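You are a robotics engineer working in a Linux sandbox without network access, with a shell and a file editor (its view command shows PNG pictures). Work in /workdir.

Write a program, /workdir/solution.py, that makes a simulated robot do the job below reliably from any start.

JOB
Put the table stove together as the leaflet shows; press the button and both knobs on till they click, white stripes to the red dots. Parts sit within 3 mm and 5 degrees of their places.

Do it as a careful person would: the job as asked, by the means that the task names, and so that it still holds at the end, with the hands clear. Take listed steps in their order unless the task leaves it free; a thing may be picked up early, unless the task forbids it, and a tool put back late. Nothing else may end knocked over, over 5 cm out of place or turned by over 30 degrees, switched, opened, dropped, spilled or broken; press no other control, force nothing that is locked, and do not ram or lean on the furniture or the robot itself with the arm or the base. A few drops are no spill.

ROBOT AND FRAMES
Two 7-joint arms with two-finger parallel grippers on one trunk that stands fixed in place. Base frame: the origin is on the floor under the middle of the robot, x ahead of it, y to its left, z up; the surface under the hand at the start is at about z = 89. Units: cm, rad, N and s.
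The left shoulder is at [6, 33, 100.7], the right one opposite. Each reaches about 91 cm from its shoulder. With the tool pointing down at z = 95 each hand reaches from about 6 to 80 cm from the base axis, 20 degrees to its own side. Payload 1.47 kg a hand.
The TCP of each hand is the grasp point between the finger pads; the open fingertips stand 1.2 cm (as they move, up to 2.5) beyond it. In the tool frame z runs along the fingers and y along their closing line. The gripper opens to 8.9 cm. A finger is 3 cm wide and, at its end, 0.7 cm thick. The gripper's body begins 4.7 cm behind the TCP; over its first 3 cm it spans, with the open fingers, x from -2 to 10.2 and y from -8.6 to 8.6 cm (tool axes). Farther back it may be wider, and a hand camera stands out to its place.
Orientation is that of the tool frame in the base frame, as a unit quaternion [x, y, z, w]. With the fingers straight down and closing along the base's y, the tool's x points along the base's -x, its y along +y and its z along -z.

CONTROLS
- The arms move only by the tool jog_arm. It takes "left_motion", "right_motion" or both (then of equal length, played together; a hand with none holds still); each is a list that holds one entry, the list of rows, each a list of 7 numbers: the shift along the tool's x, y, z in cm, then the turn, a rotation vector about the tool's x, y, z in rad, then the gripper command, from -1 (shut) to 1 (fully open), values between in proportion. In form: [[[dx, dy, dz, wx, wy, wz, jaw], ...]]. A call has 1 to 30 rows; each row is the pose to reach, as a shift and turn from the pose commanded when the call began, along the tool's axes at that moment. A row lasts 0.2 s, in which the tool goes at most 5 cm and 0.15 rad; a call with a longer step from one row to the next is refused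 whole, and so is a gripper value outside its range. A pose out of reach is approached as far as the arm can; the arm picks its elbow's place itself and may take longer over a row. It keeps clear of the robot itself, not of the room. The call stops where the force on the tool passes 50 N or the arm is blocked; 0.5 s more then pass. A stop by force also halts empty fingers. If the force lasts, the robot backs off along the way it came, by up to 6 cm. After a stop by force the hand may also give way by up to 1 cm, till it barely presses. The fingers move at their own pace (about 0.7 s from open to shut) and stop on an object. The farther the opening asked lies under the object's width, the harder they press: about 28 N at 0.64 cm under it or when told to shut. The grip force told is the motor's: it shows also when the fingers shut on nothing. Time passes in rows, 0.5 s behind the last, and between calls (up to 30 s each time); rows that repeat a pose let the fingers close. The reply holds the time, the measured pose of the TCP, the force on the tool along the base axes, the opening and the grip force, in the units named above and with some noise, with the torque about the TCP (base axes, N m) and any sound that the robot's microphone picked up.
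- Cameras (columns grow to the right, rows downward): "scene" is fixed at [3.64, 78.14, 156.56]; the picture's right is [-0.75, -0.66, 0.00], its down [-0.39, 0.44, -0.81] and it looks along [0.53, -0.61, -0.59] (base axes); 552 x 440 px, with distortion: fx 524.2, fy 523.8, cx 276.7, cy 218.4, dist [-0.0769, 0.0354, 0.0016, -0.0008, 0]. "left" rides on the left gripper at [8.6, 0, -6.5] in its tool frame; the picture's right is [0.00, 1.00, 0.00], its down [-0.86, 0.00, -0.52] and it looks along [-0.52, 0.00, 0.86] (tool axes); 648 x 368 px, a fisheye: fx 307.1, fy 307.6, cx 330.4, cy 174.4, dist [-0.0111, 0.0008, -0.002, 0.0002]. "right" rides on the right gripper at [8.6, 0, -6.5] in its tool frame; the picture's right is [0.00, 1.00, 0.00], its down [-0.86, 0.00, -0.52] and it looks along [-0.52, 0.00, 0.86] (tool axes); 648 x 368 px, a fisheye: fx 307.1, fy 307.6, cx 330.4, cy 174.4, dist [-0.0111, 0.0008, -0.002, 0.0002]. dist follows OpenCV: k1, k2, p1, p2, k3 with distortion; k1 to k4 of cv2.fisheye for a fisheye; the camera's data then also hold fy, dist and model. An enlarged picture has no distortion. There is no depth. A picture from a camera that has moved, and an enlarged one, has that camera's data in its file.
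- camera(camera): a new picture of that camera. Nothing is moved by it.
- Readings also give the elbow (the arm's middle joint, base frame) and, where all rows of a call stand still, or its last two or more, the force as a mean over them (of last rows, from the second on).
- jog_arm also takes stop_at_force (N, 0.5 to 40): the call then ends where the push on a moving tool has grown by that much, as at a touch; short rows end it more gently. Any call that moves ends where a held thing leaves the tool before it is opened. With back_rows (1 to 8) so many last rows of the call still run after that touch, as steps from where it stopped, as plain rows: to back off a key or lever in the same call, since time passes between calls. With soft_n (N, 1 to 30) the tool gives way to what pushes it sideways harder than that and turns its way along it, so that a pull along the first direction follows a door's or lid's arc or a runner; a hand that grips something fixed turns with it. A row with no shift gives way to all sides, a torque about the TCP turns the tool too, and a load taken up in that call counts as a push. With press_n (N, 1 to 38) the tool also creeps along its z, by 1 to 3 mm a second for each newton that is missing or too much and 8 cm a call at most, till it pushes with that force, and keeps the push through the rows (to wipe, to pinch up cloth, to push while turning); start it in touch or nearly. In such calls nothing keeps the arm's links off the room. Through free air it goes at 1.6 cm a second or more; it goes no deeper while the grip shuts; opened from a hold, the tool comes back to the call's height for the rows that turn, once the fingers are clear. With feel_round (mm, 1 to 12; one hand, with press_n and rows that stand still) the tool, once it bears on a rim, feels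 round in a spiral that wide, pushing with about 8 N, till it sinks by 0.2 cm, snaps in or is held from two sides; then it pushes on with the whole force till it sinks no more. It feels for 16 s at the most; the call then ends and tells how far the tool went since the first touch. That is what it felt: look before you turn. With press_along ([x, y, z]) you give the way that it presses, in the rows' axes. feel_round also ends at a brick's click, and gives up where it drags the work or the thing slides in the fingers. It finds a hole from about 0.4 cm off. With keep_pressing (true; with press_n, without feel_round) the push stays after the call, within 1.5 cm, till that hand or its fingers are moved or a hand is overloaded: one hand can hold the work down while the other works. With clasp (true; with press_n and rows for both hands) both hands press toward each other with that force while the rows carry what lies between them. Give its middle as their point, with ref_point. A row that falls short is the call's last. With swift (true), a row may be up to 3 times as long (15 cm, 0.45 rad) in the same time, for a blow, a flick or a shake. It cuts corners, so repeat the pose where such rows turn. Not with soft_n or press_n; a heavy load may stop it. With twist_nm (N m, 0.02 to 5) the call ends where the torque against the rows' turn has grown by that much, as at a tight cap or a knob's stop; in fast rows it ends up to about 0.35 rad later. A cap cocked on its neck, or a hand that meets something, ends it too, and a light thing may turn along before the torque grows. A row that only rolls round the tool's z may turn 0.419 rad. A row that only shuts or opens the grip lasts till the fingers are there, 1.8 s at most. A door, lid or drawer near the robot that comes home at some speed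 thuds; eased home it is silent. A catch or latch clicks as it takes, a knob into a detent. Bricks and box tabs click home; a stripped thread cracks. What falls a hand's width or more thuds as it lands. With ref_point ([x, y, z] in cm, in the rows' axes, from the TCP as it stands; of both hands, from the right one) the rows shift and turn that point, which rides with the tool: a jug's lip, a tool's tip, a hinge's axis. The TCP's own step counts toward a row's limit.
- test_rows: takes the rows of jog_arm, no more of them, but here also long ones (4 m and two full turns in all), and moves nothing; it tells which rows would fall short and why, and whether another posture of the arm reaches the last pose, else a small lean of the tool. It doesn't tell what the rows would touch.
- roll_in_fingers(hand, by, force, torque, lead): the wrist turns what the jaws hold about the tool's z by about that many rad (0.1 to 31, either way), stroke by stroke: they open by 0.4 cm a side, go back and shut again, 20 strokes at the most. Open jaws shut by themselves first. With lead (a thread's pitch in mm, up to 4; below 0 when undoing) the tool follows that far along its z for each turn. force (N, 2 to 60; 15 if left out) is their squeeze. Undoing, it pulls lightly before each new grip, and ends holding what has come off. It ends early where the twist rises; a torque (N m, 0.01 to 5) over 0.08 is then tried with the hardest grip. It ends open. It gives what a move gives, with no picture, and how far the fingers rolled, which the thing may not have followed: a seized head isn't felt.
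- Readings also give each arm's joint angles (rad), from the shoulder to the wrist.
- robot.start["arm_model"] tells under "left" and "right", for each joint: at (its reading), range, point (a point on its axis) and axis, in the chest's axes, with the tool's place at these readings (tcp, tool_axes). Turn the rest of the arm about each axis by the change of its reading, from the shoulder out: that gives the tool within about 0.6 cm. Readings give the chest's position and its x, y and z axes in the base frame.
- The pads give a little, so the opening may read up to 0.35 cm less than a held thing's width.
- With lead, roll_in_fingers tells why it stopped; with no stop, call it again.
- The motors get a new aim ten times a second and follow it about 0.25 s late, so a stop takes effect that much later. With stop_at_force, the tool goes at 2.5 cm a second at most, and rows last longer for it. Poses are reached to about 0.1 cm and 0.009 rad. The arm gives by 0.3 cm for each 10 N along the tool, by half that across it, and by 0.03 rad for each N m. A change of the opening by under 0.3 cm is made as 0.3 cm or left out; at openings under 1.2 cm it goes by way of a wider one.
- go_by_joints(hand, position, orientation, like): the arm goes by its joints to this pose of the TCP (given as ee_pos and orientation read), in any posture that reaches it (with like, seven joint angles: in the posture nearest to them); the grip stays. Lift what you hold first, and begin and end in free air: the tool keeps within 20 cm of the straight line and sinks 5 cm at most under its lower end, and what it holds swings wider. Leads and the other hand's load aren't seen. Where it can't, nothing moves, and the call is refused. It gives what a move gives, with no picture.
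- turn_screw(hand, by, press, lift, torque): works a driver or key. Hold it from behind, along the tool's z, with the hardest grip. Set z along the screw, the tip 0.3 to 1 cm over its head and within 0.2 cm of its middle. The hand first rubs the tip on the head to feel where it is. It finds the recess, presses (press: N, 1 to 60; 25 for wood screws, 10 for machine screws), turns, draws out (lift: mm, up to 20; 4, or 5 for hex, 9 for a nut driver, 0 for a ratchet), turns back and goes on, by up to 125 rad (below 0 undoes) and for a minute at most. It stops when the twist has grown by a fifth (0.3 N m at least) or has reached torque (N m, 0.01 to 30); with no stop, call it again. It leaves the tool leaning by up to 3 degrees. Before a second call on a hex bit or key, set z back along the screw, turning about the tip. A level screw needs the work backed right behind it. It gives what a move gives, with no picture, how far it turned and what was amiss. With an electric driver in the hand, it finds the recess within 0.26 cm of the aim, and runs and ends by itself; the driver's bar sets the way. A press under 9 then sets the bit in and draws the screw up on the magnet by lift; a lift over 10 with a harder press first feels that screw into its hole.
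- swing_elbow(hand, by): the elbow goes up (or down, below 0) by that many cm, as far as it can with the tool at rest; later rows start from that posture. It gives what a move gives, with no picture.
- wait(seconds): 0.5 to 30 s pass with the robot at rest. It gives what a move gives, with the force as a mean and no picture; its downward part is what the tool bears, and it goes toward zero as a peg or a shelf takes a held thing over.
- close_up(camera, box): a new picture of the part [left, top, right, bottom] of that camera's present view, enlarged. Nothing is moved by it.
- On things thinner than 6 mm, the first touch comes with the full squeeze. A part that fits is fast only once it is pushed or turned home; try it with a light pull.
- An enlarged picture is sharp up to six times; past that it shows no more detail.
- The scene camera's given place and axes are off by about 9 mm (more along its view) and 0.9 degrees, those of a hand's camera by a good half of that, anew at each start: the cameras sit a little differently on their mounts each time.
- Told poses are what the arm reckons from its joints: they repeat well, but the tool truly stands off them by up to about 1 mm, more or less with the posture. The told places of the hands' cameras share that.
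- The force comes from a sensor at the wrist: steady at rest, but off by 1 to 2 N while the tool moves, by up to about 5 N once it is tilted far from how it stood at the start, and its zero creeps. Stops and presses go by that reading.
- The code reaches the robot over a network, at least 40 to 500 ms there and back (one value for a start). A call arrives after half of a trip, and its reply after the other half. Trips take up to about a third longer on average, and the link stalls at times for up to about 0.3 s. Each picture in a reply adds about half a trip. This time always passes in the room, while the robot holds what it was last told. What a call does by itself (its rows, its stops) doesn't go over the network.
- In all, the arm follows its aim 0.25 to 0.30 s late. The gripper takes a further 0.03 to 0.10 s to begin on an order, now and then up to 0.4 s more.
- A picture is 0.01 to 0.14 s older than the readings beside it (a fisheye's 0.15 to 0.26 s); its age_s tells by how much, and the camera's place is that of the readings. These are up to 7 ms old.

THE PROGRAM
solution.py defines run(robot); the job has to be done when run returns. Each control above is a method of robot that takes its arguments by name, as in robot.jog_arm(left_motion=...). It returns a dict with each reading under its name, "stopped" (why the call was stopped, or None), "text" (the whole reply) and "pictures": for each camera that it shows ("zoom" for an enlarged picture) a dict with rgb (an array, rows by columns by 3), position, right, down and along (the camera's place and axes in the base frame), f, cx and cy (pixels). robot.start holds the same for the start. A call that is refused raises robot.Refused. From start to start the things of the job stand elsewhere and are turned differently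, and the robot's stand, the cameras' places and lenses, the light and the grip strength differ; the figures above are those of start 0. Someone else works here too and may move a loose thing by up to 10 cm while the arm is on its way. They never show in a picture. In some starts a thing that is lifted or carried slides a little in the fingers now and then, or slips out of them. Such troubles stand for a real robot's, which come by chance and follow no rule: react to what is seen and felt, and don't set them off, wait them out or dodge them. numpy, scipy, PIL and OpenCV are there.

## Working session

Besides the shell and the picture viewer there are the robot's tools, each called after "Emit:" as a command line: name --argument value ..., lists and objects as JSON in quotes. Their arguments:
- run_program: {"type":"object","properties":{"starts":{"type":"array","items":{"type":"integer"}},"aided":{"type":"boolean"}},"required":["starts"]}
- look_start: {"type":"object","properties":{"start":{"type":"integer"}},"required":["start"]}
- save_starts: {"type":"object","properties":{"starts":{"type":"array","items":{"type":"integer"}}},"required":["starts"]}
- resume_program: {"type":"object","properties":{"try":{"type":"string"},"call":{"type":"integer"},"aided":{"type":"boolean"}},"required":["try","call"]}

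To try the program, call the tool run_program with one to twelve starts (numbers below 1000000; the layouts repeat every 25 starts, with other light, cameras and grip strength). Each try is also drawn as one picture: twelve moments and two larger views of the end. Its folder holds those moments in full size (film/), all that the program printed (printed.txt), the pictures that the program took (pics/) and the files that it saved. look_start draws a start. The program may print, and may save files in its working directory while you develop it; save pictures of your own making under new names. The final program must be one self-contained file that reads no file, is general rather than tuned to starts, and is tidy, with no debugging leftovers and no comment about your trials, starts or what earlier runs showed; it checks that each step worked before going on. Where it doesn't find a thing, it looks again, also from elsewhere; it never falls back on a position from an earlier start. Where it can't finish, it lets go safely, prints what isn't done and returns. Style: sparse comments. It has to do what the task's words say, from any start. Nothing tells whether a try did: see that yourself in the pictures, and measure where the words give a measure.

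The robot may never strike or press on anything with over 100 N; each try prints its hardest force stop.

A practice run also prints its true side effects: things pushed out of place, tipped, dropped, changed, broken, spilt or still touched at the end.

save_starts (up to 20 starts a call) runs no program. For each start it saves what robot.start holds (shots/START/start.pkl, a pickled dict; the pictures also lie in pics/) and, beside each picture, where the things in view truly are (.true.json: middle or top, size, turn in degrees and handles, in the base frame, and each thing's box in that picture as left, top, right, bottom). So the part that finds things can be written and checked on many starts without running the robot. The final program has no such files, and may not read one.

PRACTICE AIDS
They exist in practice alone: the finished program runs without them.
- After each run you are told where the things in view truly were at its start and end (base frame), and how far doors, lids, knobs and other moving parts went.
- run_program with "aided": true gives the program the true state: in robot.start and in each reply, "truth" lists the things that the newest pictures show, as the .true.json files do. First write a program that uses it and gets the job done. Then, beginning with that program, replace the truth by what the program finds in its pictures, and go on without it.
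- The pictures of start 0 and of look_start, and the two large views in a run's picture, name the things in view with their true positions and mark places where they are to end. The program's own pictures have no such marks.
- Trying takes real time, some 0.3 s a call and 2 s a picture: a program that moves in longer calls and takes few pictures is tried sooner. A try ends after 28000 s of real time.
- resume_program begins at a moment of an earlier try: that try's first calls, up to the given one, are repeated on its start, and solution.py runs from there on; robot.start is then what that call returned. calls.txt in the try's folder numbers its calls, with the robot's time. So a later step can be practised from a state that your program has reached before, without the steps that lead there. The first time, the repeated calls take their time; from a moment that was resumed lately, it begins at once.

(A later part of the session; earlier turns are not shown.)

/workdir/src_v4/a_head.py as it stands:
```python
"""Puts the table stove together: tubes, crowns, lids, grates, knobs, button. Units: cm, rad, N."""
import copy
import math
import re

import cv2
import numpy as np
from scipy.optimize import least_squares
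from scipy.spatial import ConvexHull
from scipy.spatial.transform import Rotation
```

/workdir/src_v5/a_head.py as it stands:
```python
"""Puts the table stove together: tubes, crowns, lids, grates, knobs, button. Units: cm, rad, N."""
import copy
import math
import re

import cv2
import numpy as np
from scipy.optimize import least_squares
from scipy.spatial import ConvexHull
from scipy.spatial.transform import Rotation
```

View /workdir/tmp/m.png

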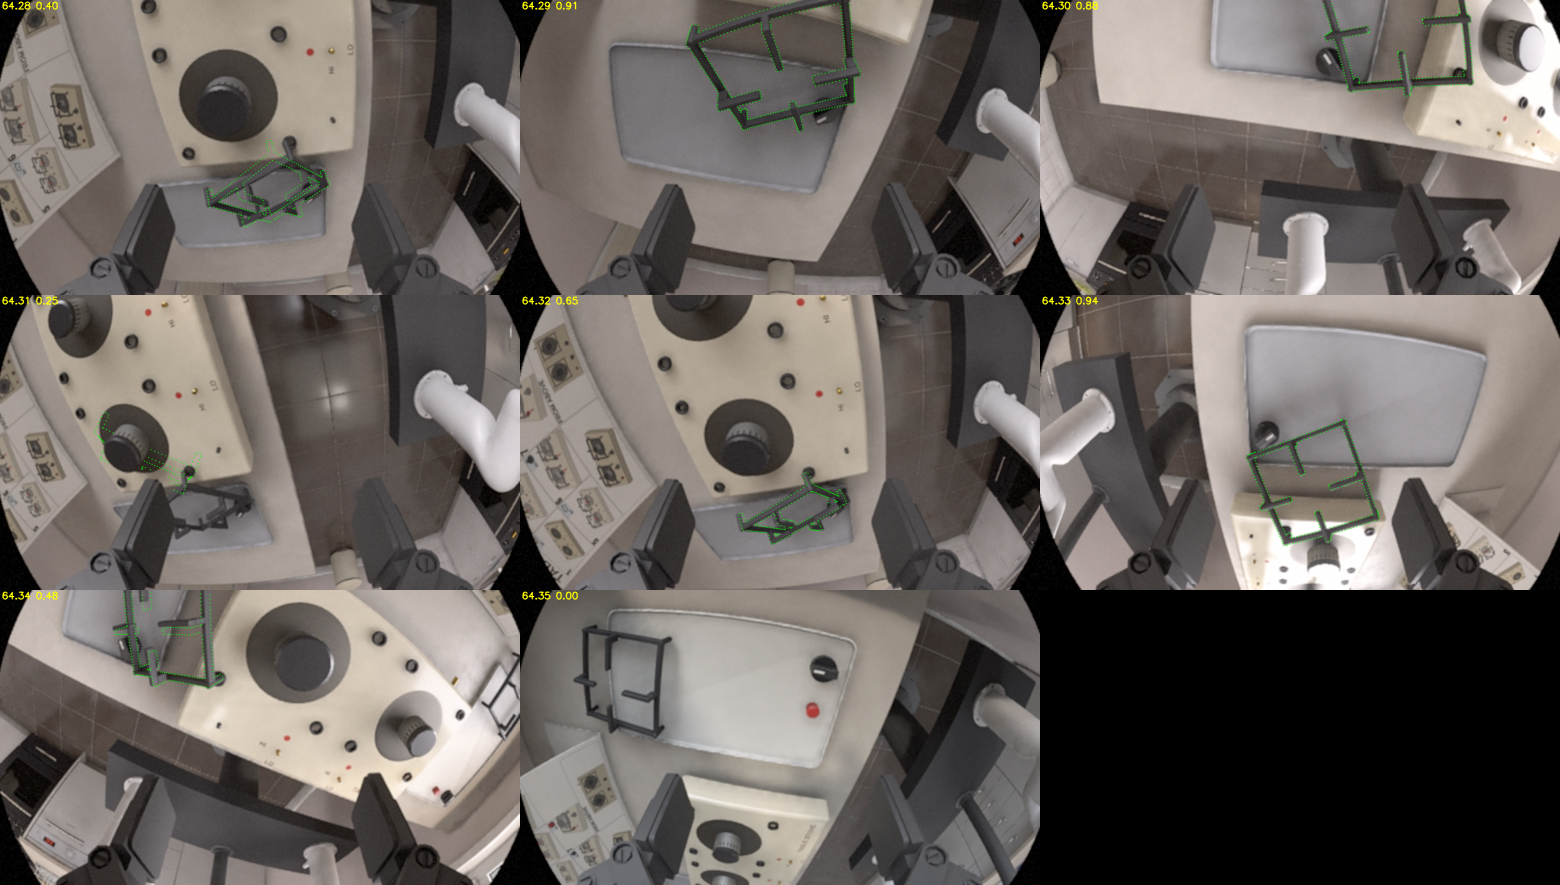

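```bash
cd /workdir && wc -l src/*.py && cat build.sh final.sh faulty.sh
```

```text
   12 src/a_head.py
   99 src/b_geom.py
   60 src/c_vision.py
  132 src/d_fit.py
  141 src/e_models.py
  109 src/f_search.py
  229 src/g_hand.py
  619 src/h_job.py
  122 src/z_dev.py
 1523 total
#!/bin/sh
cd /workdir; cat src/*.py > solution.py; python3 -c "import ast;ast.parse(open('solution.py').read())"; python3 -m pyflakes solution.py 2>/dev/null; wc -l solution.py
#!/bin/sh
cd /workdir; cat src/[a-h]_*.py | grep -v '^ *note(' > solution.py; python3 -c "import ast;ast.parse(open('solution.py').read())"; python3 -m pyflakes solution.py; wc -l solution.py; grep -n 'note(' solution.py; awk 'length>120{print FILENAME": "FNR}' solution.py
#!/bin/sh
cd /workdir; ./build.sh; sed "s/MODE/'$1'/" tmp/faults.py >> solution.py
```

```bash
cd /workdir && cat src/a_head.py src/b_geom.py src/c_vision.py src/d_fit.py
```

```text
"""Puts the table stove together: tubes, crowns, lids, grates, knobs, button. Units: cm, rad, N."""
import contextlib
import copy
import itertools
import math
import re

import cv2
import numpy as np
from scipy.optimize import least_squares
from scipy.spatial import ConvexHull
from scipy.spatial.transform import Rotation


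def rigid(turn=np.eye(3), shift=(0, 0, 0)):
    pose = np.eye(4)
    pose[:3, :3], pose[:3, 3] = turn, shift
    return pose


def rot(vector):
    return Rotation.from_rotvec(vector).as_matrix()


def twist(six):
    return rigid(rot(six[3:]), six[:3])


def six_of(pose):
    return np.concatenate([pose[:3, 3], Rotation.from_matrix(pose[:3, :3]).as_rotvec()])


def trued(pose):
    return twist(six_of(pose))


def inv(pose):
    return rigid(pose[:3, :3].T, -pose[:3, 3] @ pose[:3, :3])


def apply(pose, points):
    return np.asarray(points, float) @ pose[:3, :3].T + pose[:3, 3]


def upright(x, y, z, yaw=0.0):
    return rigid(rot([0, 0, yaw]), (x, y, z))


def turned_about(pose):
    return pose @ upright(0, 0, 0, math.pi)


def shifted(pose, x=0.0, y=0.0, z=0.0):
    return rigid(shift=(x, y, z)) @ pose


def raised_to(pose, z):
    return shifted(pose, z=max(0.0, z - pose[2, 3]))


def yaw_of(pose):
    return math.atan2(pose[1, 0] - pose[0, 1], pose[0, 0] + pose[1, 1])


def tilt_of(pose):
    return math.acos(np.clip(pose[2, 2], -1, 1))


def level(pose):
    return upright(*pose[:3, 3], yaw_of(pose))


def apart(a, b):
    return float(np.hypot(*(a[:2, 3] - b[:2, 3])))


def angle_between(a, b):
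    return float(np.linalg.norm(six_of(inv(a) @ b)[3:]))


def wrap(angle):
    return (angle + math.pi) % (2 * math.pi) - math.pi


def ring(radius, z, x=0.0, y=0.0, n=48):
    a = np.arange(n) * 2 * math.pi / n
    return np.column_stack([x + radius * np.cos(a), y + radius * np.sin(a), np.full(n, z)])


def along_loop(loop, step):
    closed = np.vstack([loop, loop[:1]])
    run = np.concatenate([[0], np.cumsum(np.linalg.norm(np.diff(closed, axis=0), axis=1))])
    n = max(8, int(run[-1] / step))
    at = (np.arange(n) + 0.5) * run[-1] / n
    i = np.searchsorted(run, at, side="right") - 1
    way = (closed[i + 1] - closed[i]) / (run[i + 1] - run[i])[:, None]
    return closed[i] + way * (at - run[i])[:, None], way


def cone_of(solid, eye):
    """A convex solid's rim as seen from the eye, and the planes through both (normals outward)."""
    rays = solid - eye
    mean = (rays / np.linalg.norm(rays, axis=1)[:, None]).mean(0)
    mean /= np.linalg.norm(mean)
    a = np.cross(mean, np.eye(3)[np.argmin(np.abs(mean))])
    a /= np.linalg.norm(a)
    flat = rays @ np.column_stack([a, np.cross(mean, a)]) / np.maximum(rays @ mean, 1e-3)[:, None]
    rim = cv2.convexHull((flat * 1000).astype(np.float32), returnPoints=False).ravel()
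    planes = np.cross(rays[rim], np.roll(rays[rim], -1, axis=0))
    planes /= np.maximum(np.linalg.norm(planes, axis=1), 1e-12)[:, None]
    return solid[rim], planes * -np.sign(planes @ mean)[:, None]


# ---------------------------------------------------------------- pictures


class View:
    """A picture, with its camera's told place corrected by the error of its mount."""

    def __init__(self, pic, mount=np.zeros(6)):
        self.rgb = np.ascontiguousarray(pic["rgb"])
        self.told = trued(rigid(np.column_stack([pic["right"], pic["down"], pic["along"]]), pic["position"]))
        self.pose = self.told @ twist(mount)
        self.eye = self.pose[:3, 3]
        self.focal = np.array([pic["f"], pic.get("fy", pic["f"])], float)
        self.middle = np.array([pic["cx"], pic["cy"]], float) - 0.5
        self.fisheye = pic.get("model") == "fisheye"
        self.dist = np.array(pic.get("dist", np.zeros(4)), float)
        self.size = np.array(self.rgb.shape[1::-1])
        self.smooth = cv2.GaussianBlur(self.rgb.astype(np.float32), (0, 0), 0.8 if self.fisheye else 1.2)
        self.covers = []

    def covered(self, solids):
        """The same view, knowing of more convex solids that hide what lies behind them."""
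        view = copy.copy(self)
        view.covers = list(self.covers)
        for solid in solids:
            faces = ConvexHull(solid).equations
            view.covers.append((cone_of(solid, self.eye)[1], faces[faces[:, :3] @ self.eye + faces[:, 3] > 0]))
        return view

    def hides(self, points, black=False):
        """Which points lie behind a cover; black ones are lost in front of one as well."""
        hidden = np.zeros(len(points), bool)
        for cone, faces in self.covers:
            in_front = np.any(points @ faces[:, :3].T + faces[:, 3] > 0, axis=1)
            hidden |= (((points - self.eye) @ cone.T).max(axis=1) < 0.15) & (black | ~in_front)
        return hidden

    def scale_at(self, point):
        return self.focal[0] / np.linalg.norm(self.eye - point)

    def project(self, points, pose=None):
        c = apply(inv(self.pose if pose is None else pose), np.atleast_2d(points))
        if self.fisheye:
            r = np.maximum(np.hypot(c[:, 0], c[:, 1]), 1e-9)
            a = np.arctan2(r, c[:, 2])
            flat = c[:, :2] * (a * np.polyval([*self.dist[3::-1], 1], a * a) / r)[:, None]
        else:
            flat = c[:, :2] / np.maximum(c[:, 2:], 1e-3)
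        return flat * self.focal + self.middle

    def shows(self, uv):
        ok = np.all((uv >= 2) & (uv <= self.size - 3), axis=1)
        if self.fisheye:
            ok &= np.hypot(*(uv - self.middle).T) < 1.03 * self.focal[0]
        return ok

    def sample(self, uv):
        uv = uv.astype(np.float32)
        return cv2.remap(self.smooth, uv[..., 0], uv[..., 1], cv2.INTER_LINEAR, borderMode=cv2.BORDER_REPLICATE)


class Shape:
    """Convex solids, whose outline is sought, marks on faces that look up, creases that show from near,
    and a bore, whose far end shows through its near one."""

    def __init__(self, solids, marks=(), creases=(), bore=(), tone="black"):
        self.solids, self.marks, self.creases = list(solids), list(marks), list(creases)
        self.bore, self.tone = bore, tone
        self.points = np.vstack(self.solids + [m for m, _ in self.marks])
        self.middle = (self.points.min(0) + self.points.max(0)) / 2
        self.radius = np.linalg.norm(self.points - self.middle, axis=1).max()

    def placed(self, pose):
        return [apply(pose, s) for s in self.solids]


def outline(view, shape, pose):
    """The shape's edges that the view should show (points in the shape's axes, outward normals in the
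    picture, tones), and what share of all its edges they are."""
    eye, scale = apply(inv(pose), view.eye), view.scale_at(apply(pose, shape.middle))
    cones = [cone_of(s, eye) for s in shape.solids]
    loops = [(rim, shape.tone, cones[:k] + cones[k + 1:]) for k, (rim, _) in enumerate(cones)]
    marks = shape.marks + [(crease, "any") for crease in shape.creases if scale > 35]
    loops += [(mark, tone, ()) for mark, tone in marks if eye[2] > mark[0, 2]]
    if shape.bore:
        near, far = sorted(shape.bore, key=lambda end: np.linalg.norm(end.mean(0) - eye))
        loops.append((far, "any", ()))
    points, ways, centres, tones = [], [], [], []
    for loop, tone, rest in loops:
        p, way = along_loop(loop, max(4 / scale, shape.radius / 150))
        keep = np.ones(len(p), bool)
        if shape.bore and loop is far:
            keep = ((p - eye) @ cone_of(near, eye)[1].T).max(axis=1) < -0.1
        for _, planes in rest:
            keep &= ((p - eye) @ planes.T).max(axis=1) > 0.02
        points.append(p[keep])
        ways.append(way[keep])
        centres.append(np.tile(loop.mean(0), (keep.sum(), 1)))
        tones += [tone] * keep.sum()
    points, ways, centres, tones = np.vstack(points), np.vstack(ways), np.vstack(centres), np.array(tones)
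    uv = view.project(apply(pose, points))
    t = view.project(apply(pose, points + 0.01 * ways)) - uv
    normals = np.column_stack([t[:, 1], -t[:, 0]]) / np.maximum(np.hypot(*t.T), 1e-9)[:, None]
    normals *= np.sign(np.sum(normals * (uv - view.project(apply(pose, centres))), axis=1))[:, None]
    keep = view.shows(uv) & ~view.hides(apply(pose, points), tones == "black")
    return points[keep], normals[keep], tones[keep], keep.mean()


def tone_of(rgb, tone):
    """A measure that rises from a thing of that tone to its surroundings."""
    r, g, b = rgb[..., 0], rgb[..., 1], rgb[..., 2]
    if tone == "brass":
        return 1.5 * b - 0.9 * r - 0.6 * g
    if tone == "red":
        return g + 0.5 * b - 1.5 * r
    return (r + g + b) * (-1 / 3 if tone == "white" else 1 / 3)


def find_edges(view, uv, normals, tones, reach):
    """The likeliest edge across each point, within reach: its offset in pixels and its clearness."""
    rgb = view.sample(uv[:, None, :] + normals[:, None, :] * np.arange(-reach - 2, reach + 3)[None, :, None])
    slope = np.zeros((len(uv), 2 * reach + 3))
    for tone in set(tones):
        measure = tone_of(rgb[tones == tone], tone)
        rise = measure[:, 2:] - measure[:, :-2]
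        slope[tones == tone] = np.abs(rise) if tone == "any" else rise
    slope /= rgb.mean(axis=(1, 2))[:, None] + 15
    inner = slope[:, 1:-1]
    peaks = np.where((inner >= slope[:, :-2]) & (inner > slope[:, 2:]), np.maximum(inner, 0), 0)
    offsets = np.arange(-reach, reach + 1)
    best = np.argmax(np.sqrt(np.minimum(peaks, 0.4)) * np.exp(-0.5 * (offsets / reach) ** 2), axis=1)
    rows = np.arange(len(uv))
    a, b, c = slope[rows, best], slope[rows, best + 1], slope[rows, best + 2]
    fine = np.clip(0.5 * (a - c) / np.minimum(a - 2 * b + c, -1e-9), -0.5, 0.5)
    return offsets[best] + fine, np.clip((peaks[rows, best] - 0.025) / 0.06, 0, 1)


class Fit:
    """score: the share of the edges in view that were found in place; shown: the share in view."""

    def __init__(self, pose, score=0.0, shown=0.0, cov=None):
        self.pose, self.score, self.shown, self.cov = pose, score, shown, cov


def best_of(fits):
    return max(fits, key=lambda f: f.score, default=Fit(None))


def fit(views, shape, pose, spread, reach=0.5, axes=None):
    """Moves the shape onto its edges in the views.

    spread: how far it may be off along and about the axes (its own if none are given); 0 holds it.
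    """
    axes = pose if axes is None else axes
    local, spread, six = inv(axes) @ pose, np.array(spread, float), np.zeros(6)
    free = np.flatnonzero(spread)
    slack = 0.01 if len(views) == 1 else 0.035

    def place(x):
        return axes @ twist(x) @ local

    def gaps(x):
        return np.concatenate([np.sum(view.project(apply(place(x), points)) * normals, 1) - target
                               for view, points, normals, target in edges])

    for share in (1.0, 0.6, 0.35, 0.2, 0.1, 0.0):
        now, edges, weight, width, shown = place(six), [], [], [], 0.0
        for view in views:
            points, normals, tones, part = outline(view, shape, now)
            shown = max(shown, part)
            if len(points):
                scale = view.scale_at(apply(now, shape.middle))
                px = int(np.clip(max(share * reach, 2 * slack) * scale, 3, 60))
                uv = view.project(apply(now, points))
                offset, clear = find_edges(view, uv, normals, tones, px)
                edges.append((view, points, normals, np.sum(uv * normals, 1) + offset))
                weight += list(clear)
                width += [max(0.7, 0.2 * px, slack * scale)] * len(uv)
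        if len(weight) < 12:
            return Fit(pose)
        weight, width, gap = np.array(weight), np.array(width), gaps(six)
        jac = np.column_stack([(gaps(six + 1e-4 * np.eye(6)[k]) - gap) / 1e-4 for k in free])
        move, prior = np.zeros(len(free)), 1 / spread[free] ** 2
        for k in range(8):
            r = (gap + jac @ move) / (width * (3.0 if k < 2 and share > 0.3 else 1.0))
            w = weight / (1 + r * r) ** (1 if k < 4 else 2) / (3 * width) ** 2
            info = jac.T @ (jac * w[:, None]) + np.diag(prior)
            move = -np.linalg.solve(info, jac.T @ (w * gap) + prior * six[free])
        six[free] += move
    score = np.mean(np.minimum(2 * weight, 1) * (np.abs(gap + jac @ move) < 2.1 * width))
    return Fit(trued(place(six)), float(score), shown, np.linalg.inv(info))
```

```bash
cd /workdir && cat src/e_models.py src/f_search.py
```

```text
# ---------------------------------------------------------------- the things

TABLE_Z = 89.0
TRAY_Z, STOVE_Z = TABLE_Z + 0.4, TABLE_Z + 6.0


def lathe(*profile, x=0.0, y=0.0, n=48):
    return np.vstack([ring(r, z, x, y, n) for r, z in profile])


def block(xs, ys, zs, bevel=0.0):
    corners = []
    for cut in (np.ones((3, 3)) - np.eye(3)) * bevel if bevel else [np.zeros(3)]:
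        ends = [(lo + c, hi - c) for (lo, hi), c in zip((xs, ys, zs), cut)]
        corners += [(x, y, z) for x in ends[0] for y in ends[1] for z in ends[2]]
    return np.array(corners, float)


def circle_edge(radius, z, x=0.0, y=0.0, n=32):
    return ring(radius, z, x, y, n), ring(1, 0, n=n)[:, :2]


def joined(edges):
    return np.vstack([p for p, _ in edges]), np.vstack([n for _, n in edges])


def top_rims(solids):
    rims = []
    for solid in solids:
        hull = cv2.convexHull(solid[:, :2].astype(np.float32))[:, 0].astype(float)
        rims.append(along_loop(np.column_stack([hull, np.full(len(hull), solid[:, 2].max())]), 0.5)[0])
    return np.vstack(rims)


class Kind:
    """A sort of part, with its origin under its middle.

    sign: a level pattern of edges that it is sought by; width, tip, offset: the grip's width, the
    fingertips' height and their distance from its middle; period: the turn after which it looks
    the same (0 if round); lean: how far the hand may lean on it; push: what force the grip passes on.
    """

    def __init__(self, name, shape, sign, width, tip, offset=0.0, period=0.0, lean=0.45, push=15):
        self.name, self.shape, self.sign, self.push = name, shape, sign, push
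        self.width, self.tip, self.offset, self.period, self.lean = width, tip, offset, period, lean
        self.height = shape.points[:, 2].max()
        self.radius = np.hypot(*shape.points[:, :2].T).max()
        self.rims, self.fallen = top_rims(shape.solids), []

    def turns(self):
        """The turns about its axis that leave it as it is."""
        return [upright(0, 0, 0, a) for a in np.arange(0, 6.28, self.period or math.pi / 12)]


class Fallen(Kind):
    """A part as it may lie after a fall: tipped toward x by some degrees about its hub, the middle of its
    widest ring. It is taken across that ring, with the hand's pitch and the pads' slide as given.
    telltale: an edge that shows only when it lies so; spin: its turn about its own axis."""

    def __init__(self, kind, degrees, hub, pitch, slide, creases=(), telltale=None, spin=math.pi / 2):
        turn = rigid(rot([0, math.radians(degrees), 0])) @ upright(0, 0, -hub, spin)
        self.hub, self.pitch, self.slide = -apply(turn, kind.shape.points)[:, 2].min(), pitch, slide
        place = shifted(turn, z=self.hub)
        shape = Shape(kind.shape.placed(place), creases=[apply(place, c) for c in creases], tone=kind.shape.tone)
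        super().__init__(kind.name, shape, circle_edge(kind.radius + 0.1, self.hub), 2 * kind.radius, 0.25,
                         period=kind.period if degrees == 180 else 2 * math.pi)
        self.telltale = None if telltale is None else Shape([], [(apply(place, telltale), "any")])


def tube_kind():
    solids = [lathe((1.2, 1.2), (1.2, 2.16), (1.16, 2.2)), lathe((0.745, 0), (0.825, 0.08), (0.825, 1.2))]
    kind = Kind("tube", Shape(solids, creases=[ring(0.75, 2.2)], tone="brass"), circle_edge(1.3, 1.5), 2.4, 1.3)
    kind.fallen = [Fallen(kind, 83, 1.7, -0.1, 0.4), Fallen(kind, 180, 1.7, -0.15, 0.0, [ring(0.745, 0)])]
    return kind


def crown_kind(name, r, bore):
    marks = [(ring(bore + 0.125, 3.0), "any"), (ring(bore, 2.9), "any")]
    shape = Shape([lathe((r, 0), (r, 2.95), (r - 0.05, 3.0))], marks, [ring(r - 0.03, 2.98)],
                  (ring(bore, 2.9), ring(bore, 0.05)), "any")
    return Kind(name, shape, joined([circle_edge(r, 3.0), circle_edge(bore + 0.06, 3.0)]), 2 * r, 1.0)


def lid_kind(name, r, spigot):
    solids = [lathe((r, 0.6), (r, 1.3), (r - 0.3, 1.5)), lathe((spigot - 0.12, 0), (spigot, 0.12), (spigot, 0.6))]
    kind = Kind(name, Shape(solids, creases=[ring(r - 0.3, 1.5), ring(r, 1.3)]), circle_edge(r + 0.1, 1.0), 2 * r, 0.3)
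    kind.fallen = [Fallen(kind, 180, 0.95, -0.6, -1.0, [ring(r, 0.6)], ring(spigot, 0.12))]
    return kind


def grate_kind():
    side = [lathe((0.29, 0), (0.39, 0.1), (0.39, 2.92), (0.31, 3.0), x=6.79, y=6.79, n=16),
            block((6.5, 7.08), (-6.79, 6.79), (1.95, 2.93), 0.06),
            block((2.62, 7.06), (-0.29, 0.29), (4.25, 5.2), 0.06),
            block((6.1, 7.06), (-0.29, 0.29), (2.85, 4.35), 0.06)]
    bar = [(np.array([(6.8 + 0.45 * s, y, 2.45) for y in (-5.5, -4.2, -2.9, -1.6, 1.6, 2.9, 4.2, 5.5)]),
            np.tile([s, 0.0], (8, 1))) for s in (1, -1)]
    turns = [upright(0, 0, 0, k * math.pi / 2) for k in range(4)]
    sign = joined([(apply(t, p), n @ t[:2, :2].T) for t in turns for p, n in bar])
    shape = Shape([apply(t, s) for t in turns for s in side])
    return Kind("grate", shape, sign, 0.58, 3.6, offset=4.8, period=math.pi / 2, lean=0.65)


def knob_kind():
    solids = [lathe((1.7, 0), (1.7, 1.0), (1.6, 1.1)), block((-1.58, 1.58), (-0.58, 0.58), (0.9, 2.4), 0.12)]
    stripe = np.array([(0.2, -0.14, 2.41), (1.4, -0.14, 2.41), (1.4, 0.14, 2.41), (0.2, 0.14, 2.41)])
    kind = Kind("knob", Shape(solids, [(stripe, "white")]), circle_edge(1.85, 0.9), 1.18, 1.2,
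                period=2 * math.pi, lean=0.65, push=38)
    kind.fallen = [Fallen(kind, 90, 0.55, -0.1, 0.7, spin=0), Fallen(kind, 128, 0.55, -0.5, 0.0),
                   Fallen(kind, 180, 0.55, 0.0, 0.0)]
    return kind


def button_kind():
    shape = Shape([lathe((0.9, 0), (0.9, 1.3), (0.7, 1.5))], creases=[ring(0.7, 1.5), ring(0.9, 1.3)], tone="red")
    kind = Kind("button", shape, circle_edge(1.0, 0.7), 1.8, 0.25, lean=0.65)
    kind.fallen = [Fallen(kind, 90, 0.7, 0.0, 0.7), Fallen(kind, 180, 0.7, 0.0, 0.7, [ring(0.9, 0)], ring(0.34, 0.12))]
    return kind


CROWNS = crown_kind("large crown", 2.8, 2.15), crown_kind("small crown", 2.25, 1.65)
LIDS = lid_kind("large lid", 2.9, 2.1), lid_kind("small lid", 2.35, 1.6)
TUBE, GRATE, KNOB, BUTTON = tube_kind(), grate_kind(), knob_kind(), button_kind()

# The stove's axes: origin on its top between the burners, x to its back, y to its left.
BURNER_YS, SHAFT_YS, BUTTON_Y, CONTROLS_X = (9.8, -9.8), (5.4, -5.4), 14.0, -12.4
SOCKETS = [(a * 6.8, y + b * 6.8) for y in BURNER_YS for a in (1, -1) for b in (1, -1)]
STOVE_BODY = block((-16.0, 9.0), (-19.5, 19.5), (-6.0, 0.0))
RED_DOTS = [(ring(0.44, 0.02, -10.0, y, 24), "red") for y in SHAFT_YS]
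STOVE = Kind(
    "stove",
    Shape([lathe((0.9, 0), (0.9, 0.55), (0.85, 0.6), x=x, y=y, n=24) for x, y in SOCKETS]
          + [lathe((0.3, 0), (0.3, 0.7), (0.2, 0.8), x=CONTROLS_X, y=BUTTON_Y, n=16)],
          [(ring(5.985, 0.02, 0, y, 96), "black") for y in BURNER_YS] + RED_DOTS),
    joined([circle_edge(6.0, 0, 0, y) for y in BURNER_YS] + [circle_edge(1.0, 0, x, y, 4) for x, y in SOCKETS]),
    0, 0, period=2 * math.pi)
# What tells the stove's front from its back: the burners' unlike bosses, and the red dots.
STOVE_FACING = Shape([lathe((r, 0), (r, 1.1), (r - 0.1, 1.2), y=y) for r, y in zip((2.1, 1.6), BURNER_YS)],
                     RED_DOTS, tone="white")


# ---------------------------------------------------------------- searching


def sign_peaks(view, kind, z, middle, half, count):
    """The likeliest poses of a kind of thing that stands on that level near the middle."""
    points, normals = kind.sign
    blur = np.clip(0.03 * kind.radius + 0.12, 0.15, 0.45)
    cell = 0.75 * blur
    rim = int(np.hypot(*points[:, :2].T).max() / cell) + 2
    xs, ys = (middle[k] + cell * np.arange(-int(half[k] / cell) - rim, int(half[k] / cell) + rim + 1) for k in (0, 1))
    grid = np.stack(np.broadcast_arrays(xs[:, None], ys[None, :], z + points[0, 2]), -1).reshape(-1, 3)
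    uv = view.project(grid)
    seen = view.shows(uv) & ~view.hides(grid)
    rgb = cv2.GaussianBlur(view.sample(uv.reshape(len(xs), len(ys), 2)), (0, 0), blur / cell)
    tone = tone_of(rgb, kind.shape.tone)
    gx, gy = (g / (cv2.blur(rgb.mean(2), (7, 7)) + 15) for g in np.gradient(tone))
    weight = seen.reshape(tone.shape) / np.sqrt(gx * gx + gy * gy + (0.02 if kind.shape.tone == "any" else 0.06) ** 2)
    gx, gy = (gx * weight).astype(np.float32), (gy * weight).astype(np.float32)
    nx, ny = len(xs) - 2 * rim, len(ys) - 2 * rim
    best, best_yaw = np.full((nx, ny), -1.0), np.zeros((nx, ny))
    period = {GRATE: math.pi / 2, STOVE: math.pi}.get(kind)
    for yaw in np.arange(0, period, 2 * blur / kind.radius) if period else [0.0]:
        turn = rot([0, 0, yaw])[:2, :2]
        total = np.zeros((nx, ny), np.float32)
        for (i, j), (a, b) in zip(np.rint(points[:, :2] @ turn.T / cell).astype(int) + rim, normals @ turn.T):
            along = float(a) * gx[i:i + nx, j:j + ny] + float(b) * gy[i:i + nx, j:j + ny]
            total += along * along if kind.shape.tone == "any" else along
        best_yaw[total > best] = yaw
        best = np.maximum(best, total)
    peaks = []
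    for _ in range(count):
        i, j = np.unravel_index(np.argmax(best), best.shape)
        if best[i, j] < 0.25 * len(points):
            break
        peaks.append(upright(xs[i + rim], ys[j + rim], z, best_yaw[i, j]))
        cv2.circle(best, (int(j), int(i)), int(max(1.5, 0.3 * kind.radius) / cell), -1.0, -1)
    return peaks


def stripe_yaw(view, pose):
    yaws = np.arange(72) * math.pi / 36
    spots = [[apply(pose, (r * math.cos(a), r * math.sin(a), 2.4)) for r in (0.5, 0.8, 1.1)] for a in yaws]
    light = view.sample(view.project(np.reshape(spots, (-1, 3))).reshape(72, 3, 2)).mean(axis=(1, 2))
    return yaws[np.argmax(light - 0.5 * (np.roll(light, 7) + np.roll(light, -7)))]


def stove_facing(view, pose):
    return max(pose, turned_about(pose), key=lambda p: fit([view], STOVE_FACING, p, [0.05] * 3 + [0] * 3, 0.1).score)


def solid_share(view, kind, pose):
    """How much of a black thing's top is black; other kinds pass."""
    if kind not in LIDS and kind is not KNOB:
        return 1.0
    top = np.vstack([ring(s * kind.radius, 1.2, n=16) for s in (0.3, 0.6, 0.8)])
    around = ring(kind.radius + 1.3, 0.5, n=24)
    inside, outside = (view.sample(view.project(apply(pose, p))[None]).mean(2)[0] for p in (top, around))
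    return float(np.mean(inside < 0.75 * np.percentile(outside, 70)))


def fit_standing(view, kind, pose, reach, tilt=0.0):
    spread, axes = [0.6, 0.6, 0.2, 0, 0, 0.1 * bool(kind.period)], pose
    if tilt or kind in (GRATE, STOVE):
        spread[2:5] = 0.4, tilt or 0.02, tilt or 0.02
    if isinstance(kind, Fallen) and kind.period:
        spread[4], axes = 0.1, pose @ upright(0, 0, kind.hub)
    found = fit([view], kind.shape, pose, spread, reach, axes)
    found.score *= min(1.0, found.shown / (0.3 if kind is STOVE else 0.6))
    found.score *= min(1.0, solid_share(view, kind, found.pose) / 0.8)
    return found


def search(view, kind, z, middle, half, count=4, thorough=False):
    """Fits of a kind of thing that stands at that height near the middle, best first."""
    fits = []
    for pose in sign_peaks(view, kind, z, middle, half, count):
        if kind is KNOB:
            pose = pose @ upright(0, 0, 0, stripe_yaw(view, pose))
        if kind is STOVE:
            pose = stove_facing(view, fit_standing(view, kind, pose, 0.6).pose)
        if isinstance(kind, Fallen) and kind.period:
            ways = [pose @ upright(0, 0, 0, yaw) for yaw in np.arange(12) * math.pi / 6]
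            pose = best_of(fit_standing(view, kind, way, 0.6) for way in ways).pose
        found = fit_standing(view, kind, pose, 0.6)
        for step in (0.55, 0.22) if thorough else ():
            if found.score < 0.7:
                starts = [shifted(found.pose, x, y, z - found.pose[2, 3]) for x, y, _ in ring(step, 0, n=6)]
                found = best_of([found] + [fit_standing(view, kind, start, 0.6 * step) for start in starts])
        if thorough and found.score < 0.55:
            starts = [found.pose @ twist([0, 0, 0.2, *lean]) for lean in ring(0.18, 0, n=6)]
            leaning = best_of(fit_standing(view, kind, start, 0.5, tilt=0.15) for start in starts)
            if leaning.score > 0.65:
                found = leaning
        fits.append(found)
    return sorted(fits, key=lambda f: -f.score)


def posture(view, kind, pose):
    """How the part near that pose lies: its kind or a fallen form of it, and the fit."""
    fits = {form: best_of(search(view, form, pose[2, 3], pose[:2, 3], (2, 2), 2, thorough=form is kind))
            for form in [kind] + kind.fallen}
    for form in kind.fallen:
        fits[form] = best_of([fits[form], fit_standing(view, form, pose, 0.4)])
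        if form.telltale and fits[form].score:
            seen = fit([view], form.telltale, fits[form].pose, [0.02] * 3 + [0] * 3, 0.05).score
            fits[form].score *= min(0.4 + 1.5 * seen, 1.2)
    note("posture", fits)
    return max(fits.items(), key=lambda item: item[1].score)
```

```bash
cd /workdir && cat src/g_hand.py
```

```text
# ---------------------------------------------------------------- the hands

DOWN = np.diag([-1.0, 1.0, -1.0])
FULL_OPENING, REACH, WRIST_RANGE, TIPPING_PITCH = 8.88, 63.3, 2.2, 1.2


class Trouble(Exception):
    pass


def tool_pose(position, yaw, pitch=0.0):
    """Fingers down; at yaw 0 the camera is on the robot's side, and pitch raises it."""
    return rigid(rot([0, 0, yaw]) @ DOWN @ rot([0, pitch, 0]), position)


def lean_of(up):
    """The level rotation vector that tips the vertical into that direction."""
    axis = np.cross([0, 0, 1.0], up)
    return axis * math.atan2(np.linalg.norm(axis), up[2]) / max(np.linalg.norm(axis), 1e-9)


def fingertip(opening):
    return float(np.interp(opening, [0, 1.8, 3.1, 4.5, 5.3, 6.7, 8.9], [2.44, 2.5, 2.5, 2.37, 2.23, 1.96, 1.23]))


def gripper_gaps(pose, opening, points):
    """The distance from each point to the gripper."""
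    x, y, z = apply(inv(pose), points).T
    tip, half, p = fingertip(opening), opening / 2, np.column_stack([x, np.abs(y), z])
    boxes = [((-1.5, half, -9), (1.5, half + 1.0, tip)), ((-1.6, half, -9), (1.6, half + 1.8, tip - 1.5)),
             ((-1.8, half, -9), (1.8, half + 2.8, tip - 3.2)), ((-2.2, 0, -30), (2.2, half + 4.4, tip - 5.3)),
             ((0, 0, -30), (10.3, 2.2, -4.6)), ((-4.5, 0, -30), (9, 5, -7.5)), ((-12.5, 0, -30), (9, 5, -20))]
    return np.min([np.linalg.norm(p - np.clip(p, low, high), axis=1) for low, high in boxes], axis=0)


class Hand:
    def __init__(self, robot, name):
        self.robot, self.name, self.side = robot, name, 1 if name == "left" else -1
        self.state, self.jaw, self.mount = robot.start, 1.0, np.zeros(6)
        self.shoulder = np.add(self.state["chest position"], self.state["arm_model"][name]["point"][0])
        self.camera, self.aim, self.clicked = np.eye(4), self.pose, False
        self.lens = self.view_of(self.state["pictures"][name])

    def call(self, control, **arguments):
        try:
            return getattr(self.robot, control)(**arguments)
        except self.robot.Refused as refusal:
            raise Trouble(f"{control} was refused: {refusal}") from refusal

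    def reading(self, key):
        return np.array(self.state[f"{self.name}_{key}"], float)

    @property
    def pose(self):
        return rigid(Rotation.from_quat(self.reading("orientation")).as_matrix(), self.reading("ee_pos"))

    @property
    def opening(self):
        return float(self.reading("gripper_width"))

    def holds(self, kind):
        return self.jaw == -1 and -0.5 < self.opening - kind.width < 0.25

    def bearing(self, position):
        return math.atan2(position[1] - self.shoulder[1], position[0] - self.shoulder[0])

    def angles(self, pose, near=0.0):
        """The wrist's turn (0 with the camera away from the shoulder) and the tool's lean."""
        lean = lean_of(-pose[:3, 2])
        yaw = yaw_of(rot(-lean) @ pose[:3, :3] @ DOWN)
        return near + wrap(yaw - self.bearing(pose[:3, 3]) - math.pi - near), lean

    def wrist(self, pose):
        z = pose[:3, 2]
        away = pose[:3, 3] - self.shoulder
        across = away - z * (away @ z)
        return away - 24.68 * z - 7.63 * across / np.linalg.norm(across)

    def stretch(self, pose):
        return np.linalg.norm(self.wrist(pose))

    def reaches(self, pose):
        return 28 < self.stretch(pose) < REACH and abs(self.angles(pose)[0]) < WRIST_RANGE

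    def within_reach(self, pose):
        while self.stretch(pose) > REACH and np.hypot(*(pose[:2, 3] - self.shoulder[:2])) > 30:
            a = self.bearing(pose[:3, 3])
            pose = shifted(pose, -0.5 * math.cos(a), -0.5 * math.sin(a))
        return pose

    def above(self, spot, height, turn=0.0, pitch=0.0, back=0.0):
        """A pose from which the camera sees the spot well."""
        pose = tool_pose(spot, self.bearing(spot) + math.pi + turn, pitch)
        return self.within_reach(pose @ rigid(shift=(back, 0, -height)))

    def jog(self, rows, **options):
        rows = [[float(v) for v in row] + [self.jaw] for row in rows]
        self.state = self.call("jog_arm", **{f"{self.name}_motion": [rows]}, **options)
        self.clicked |= bool(re.search(r"heard.*(snap|click)", self.state["text"]))

    def go(self, goal, step=4.0, elbow_up=False, **options):
        """Moves in a straight line; tells whether it got there."""
        start = self.aim
        turn, lean = self.angles(start, self.side * self.reading("joint angles")[6])
        turn_to, lean_to = self.angles(goal)
        yaw, yaw_to = turn + self.bearing(start[:3, 3]) + math.pi, turn_to + self.bearing(goal[:3, 3]) + math.pi
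        way = goal[:3, 3] - start[:3, 3]
        swing = math.hypot(yaw_to - yaw, np.linalg.norm(lean_to - lean))
        n = int(max(np.linalg.norm(way) / step, swing / 0.125)) + 1
        shares = np.arange(1, n + 1) / n
        if n > 2 and step > 1:
            shares = np.concatenate([[0.35 / n], shares[:-1], [1 - 0.35 / n, 1.0]])
        poses = [rigid(rot(lean + s * (lean_to - lean)) @ rot([0, 0, yaw + s * (yaw_to - yaw)]) @ DOWN,
                       start[:3, 3] + s * way) for s in shares] + [goal]
        rows = 9 if elbow_up and swing > 1.2 else 30
        for first in range(0, len(poses), rows):
            part = poses[first:first + rows]
            self.jog([six_of(inv(self.aim) @ p) for p in part], **options)
            off = six_of(inv(part[-1]) @ self.pose)
            if self.state["stopped"] or np.linalg.norm(off[:3]) > 0.8 or np.linalg.norm(off[3:]) > 0.06:
                self.aim = self.pose
                return False
            # The pose that the arm holds as commanded isn't told, so it is reckoned along.
            self.aim = part[-1] @ twist(off * (0 if options else 0.35))
            if elbow_up:
                self.raise_elbow()
        return True

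    def settle(self, goal):
        for _ in range(2):
            if apart(self.pose, goal) > 0.07:
                self.aim = self.aim @ twist(0.7 * six_of(inv(self.aim) @ self.pose))
                self.go(goal)

    def elbow_sag(self):
        """How far the elbow stands below the highest place that it could swing to."""
        tool, elbow = self.pose, self.reading("elbow") - self.shoulder
        line = self.wrist(tool) / self.stretch(tool)
        across = elbow - line * (elbow @ line)
        return np.linalg.norm(across) * math.sqrt(1 - line[2] ** 2) - across[2]

    def raise_elbow(self):
        sag = self.elbow_sag()
        if sag > 0.5:
            self.state = self.call("swing_elbow", hand=self.name, by=float(sag + 1))
            self.aim = self.pose

    def unwind(self):
        """Goes by the joints back to the plain posture if they have wound far from it; only in free air."""
        pose = self.pose
        plain = [-self.side * self.bearing(pose[:3, 3]), 0, 0, 1.8, 0, 1.8, self.side * self.angles(pose)[0]]
        if np.abs(self.reading("joint angles") - plain)[::2].max() > 2.0:
            note("unwind", self.name, self.reading("joint angles"), pose[:3, 3])
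            goal = self.above(pose[:3, 3], 10)
            with contextlib.suppress(Trouble):
                self.state = self.call("go_by_joints", hand=self.name, position=goal[:3, 3].tolist(),
                                       orientation=Rotation.from_matrix(goal[:3, :3]).as_quat().tolist(),
                                       like=plain[:6] + [0])
            note("unwound", self.reading("joint angles"), self.reading("elbow"))
            self.aim = self.pose

    def press(self, force, rows=8, **options):
        """Pushes straight down with that force."""
        self.jog([np.zeros(6)] * rows, press_n=force, press_along=(-self.aim[2, :3]).tolist(), **options)
        self.aim = self.pose

    def press_till_click(self, most):
        for force in (15, 28, 38):
            self.press(force)
            if self.clicked or force >= most:
                break
        self.press(1)

    def press_on(self, most):
        """Presses the held part home; tells whether it then stays down under a light pull."""
        self.press_till_click(most)
        low = self.pose[2, 3]
        self.go(shifted(self.aim, z=0.8), 0.08, stop_at_force=5)
        fast = self.pose[2, 3] < low + 0.2
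        note("pull", round(self.pose[2, 3] - low, 2), self.reading("contact_force"))
        self.press(2)
        return fast

    def travel(self, goal, height, step=4.0):
        """Goes to the goal, crossing at that height or more unless it is right above or below."""
        legs = [goal]
        if apart(self.aim, goal) > 1.0 or angle_between(self.aim, goal) > 0.2:
            legs = [self.within_reach(raised_to(pose, height)) for pose in (self.aim, goal)] + legs
        for leg in legs:
            if np.any(np.abs(six_of(inv(self.aim) @ leg)) > [0.1] * 3 + [0.01] * 3):
                guard = {"stop_at_force": 10} if leg is goal and leg[2, 3] < self.aim[2, 3] - 0.3 else {}
                elbow_up = leg[2, 3] > height - 0.5 and (self.jaw > -1 or leg[2, 2] > -0.5)
                if not self.go(leg, step, elbow_up, **guard):
                    return False
        return True

    def set_opening(self, opening):
        jaw = float(np.clip(2 * opening / FULL_OPENING - 1, -1, 1))
        if jaw != self.jaw:
            self.jaw = jaw
            self.jog([np.zeros(6)] * 2)

    def solids(self):
        """The fingers and the gripper's body, which hide what lies behind them."""
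        tip, half = fingertip(self.opening) + 0.15, self.opening / 2
        section = (half - 0.1, tip), (half + 1.2, tip), (half - 0.1, -4.0), (half + 3.4, -4.0)
        fingers = [[(x, s * y, z) for x in (-1.7, 1.7) for y, z in section] for s in (1, -1)]
        return [apply(self.pose, solid) for solid in fingers + [block((-2, 4.5), (-5, 5), (-5.5, -4.7))]]

    @property
    def eye(self):
        return self.pose @ self.camera @ twist(self.mount)

    def view_of(self, pic):
        view = View(pic, self.mount)
        self.camera = inv(self.pose) @ view.told
        return view.covered(self.solids())

    def look(self):
        return self.view_of(self.call("camera", camera=self.name)["pictures"][self.name])

    def zoom(self, spot, radius):
        half = self.lens.focal[0] * math.atan2(radius, np.linalg.norm(spot - self.eye[:3, 3]))
        half = int(np.clip(half, 54, self.lens.size[1] / 2))
        u, v = np.clip(self.lens.project(spot, self.eye)[0], half, self.lens.size - half).astype(int).tolist()
        reply = self.call("close_up", camera=self.name, box=[u - half, v - half, u + half, v + half])
        return self.view_of(reply["pictures"]["zoom"])
```

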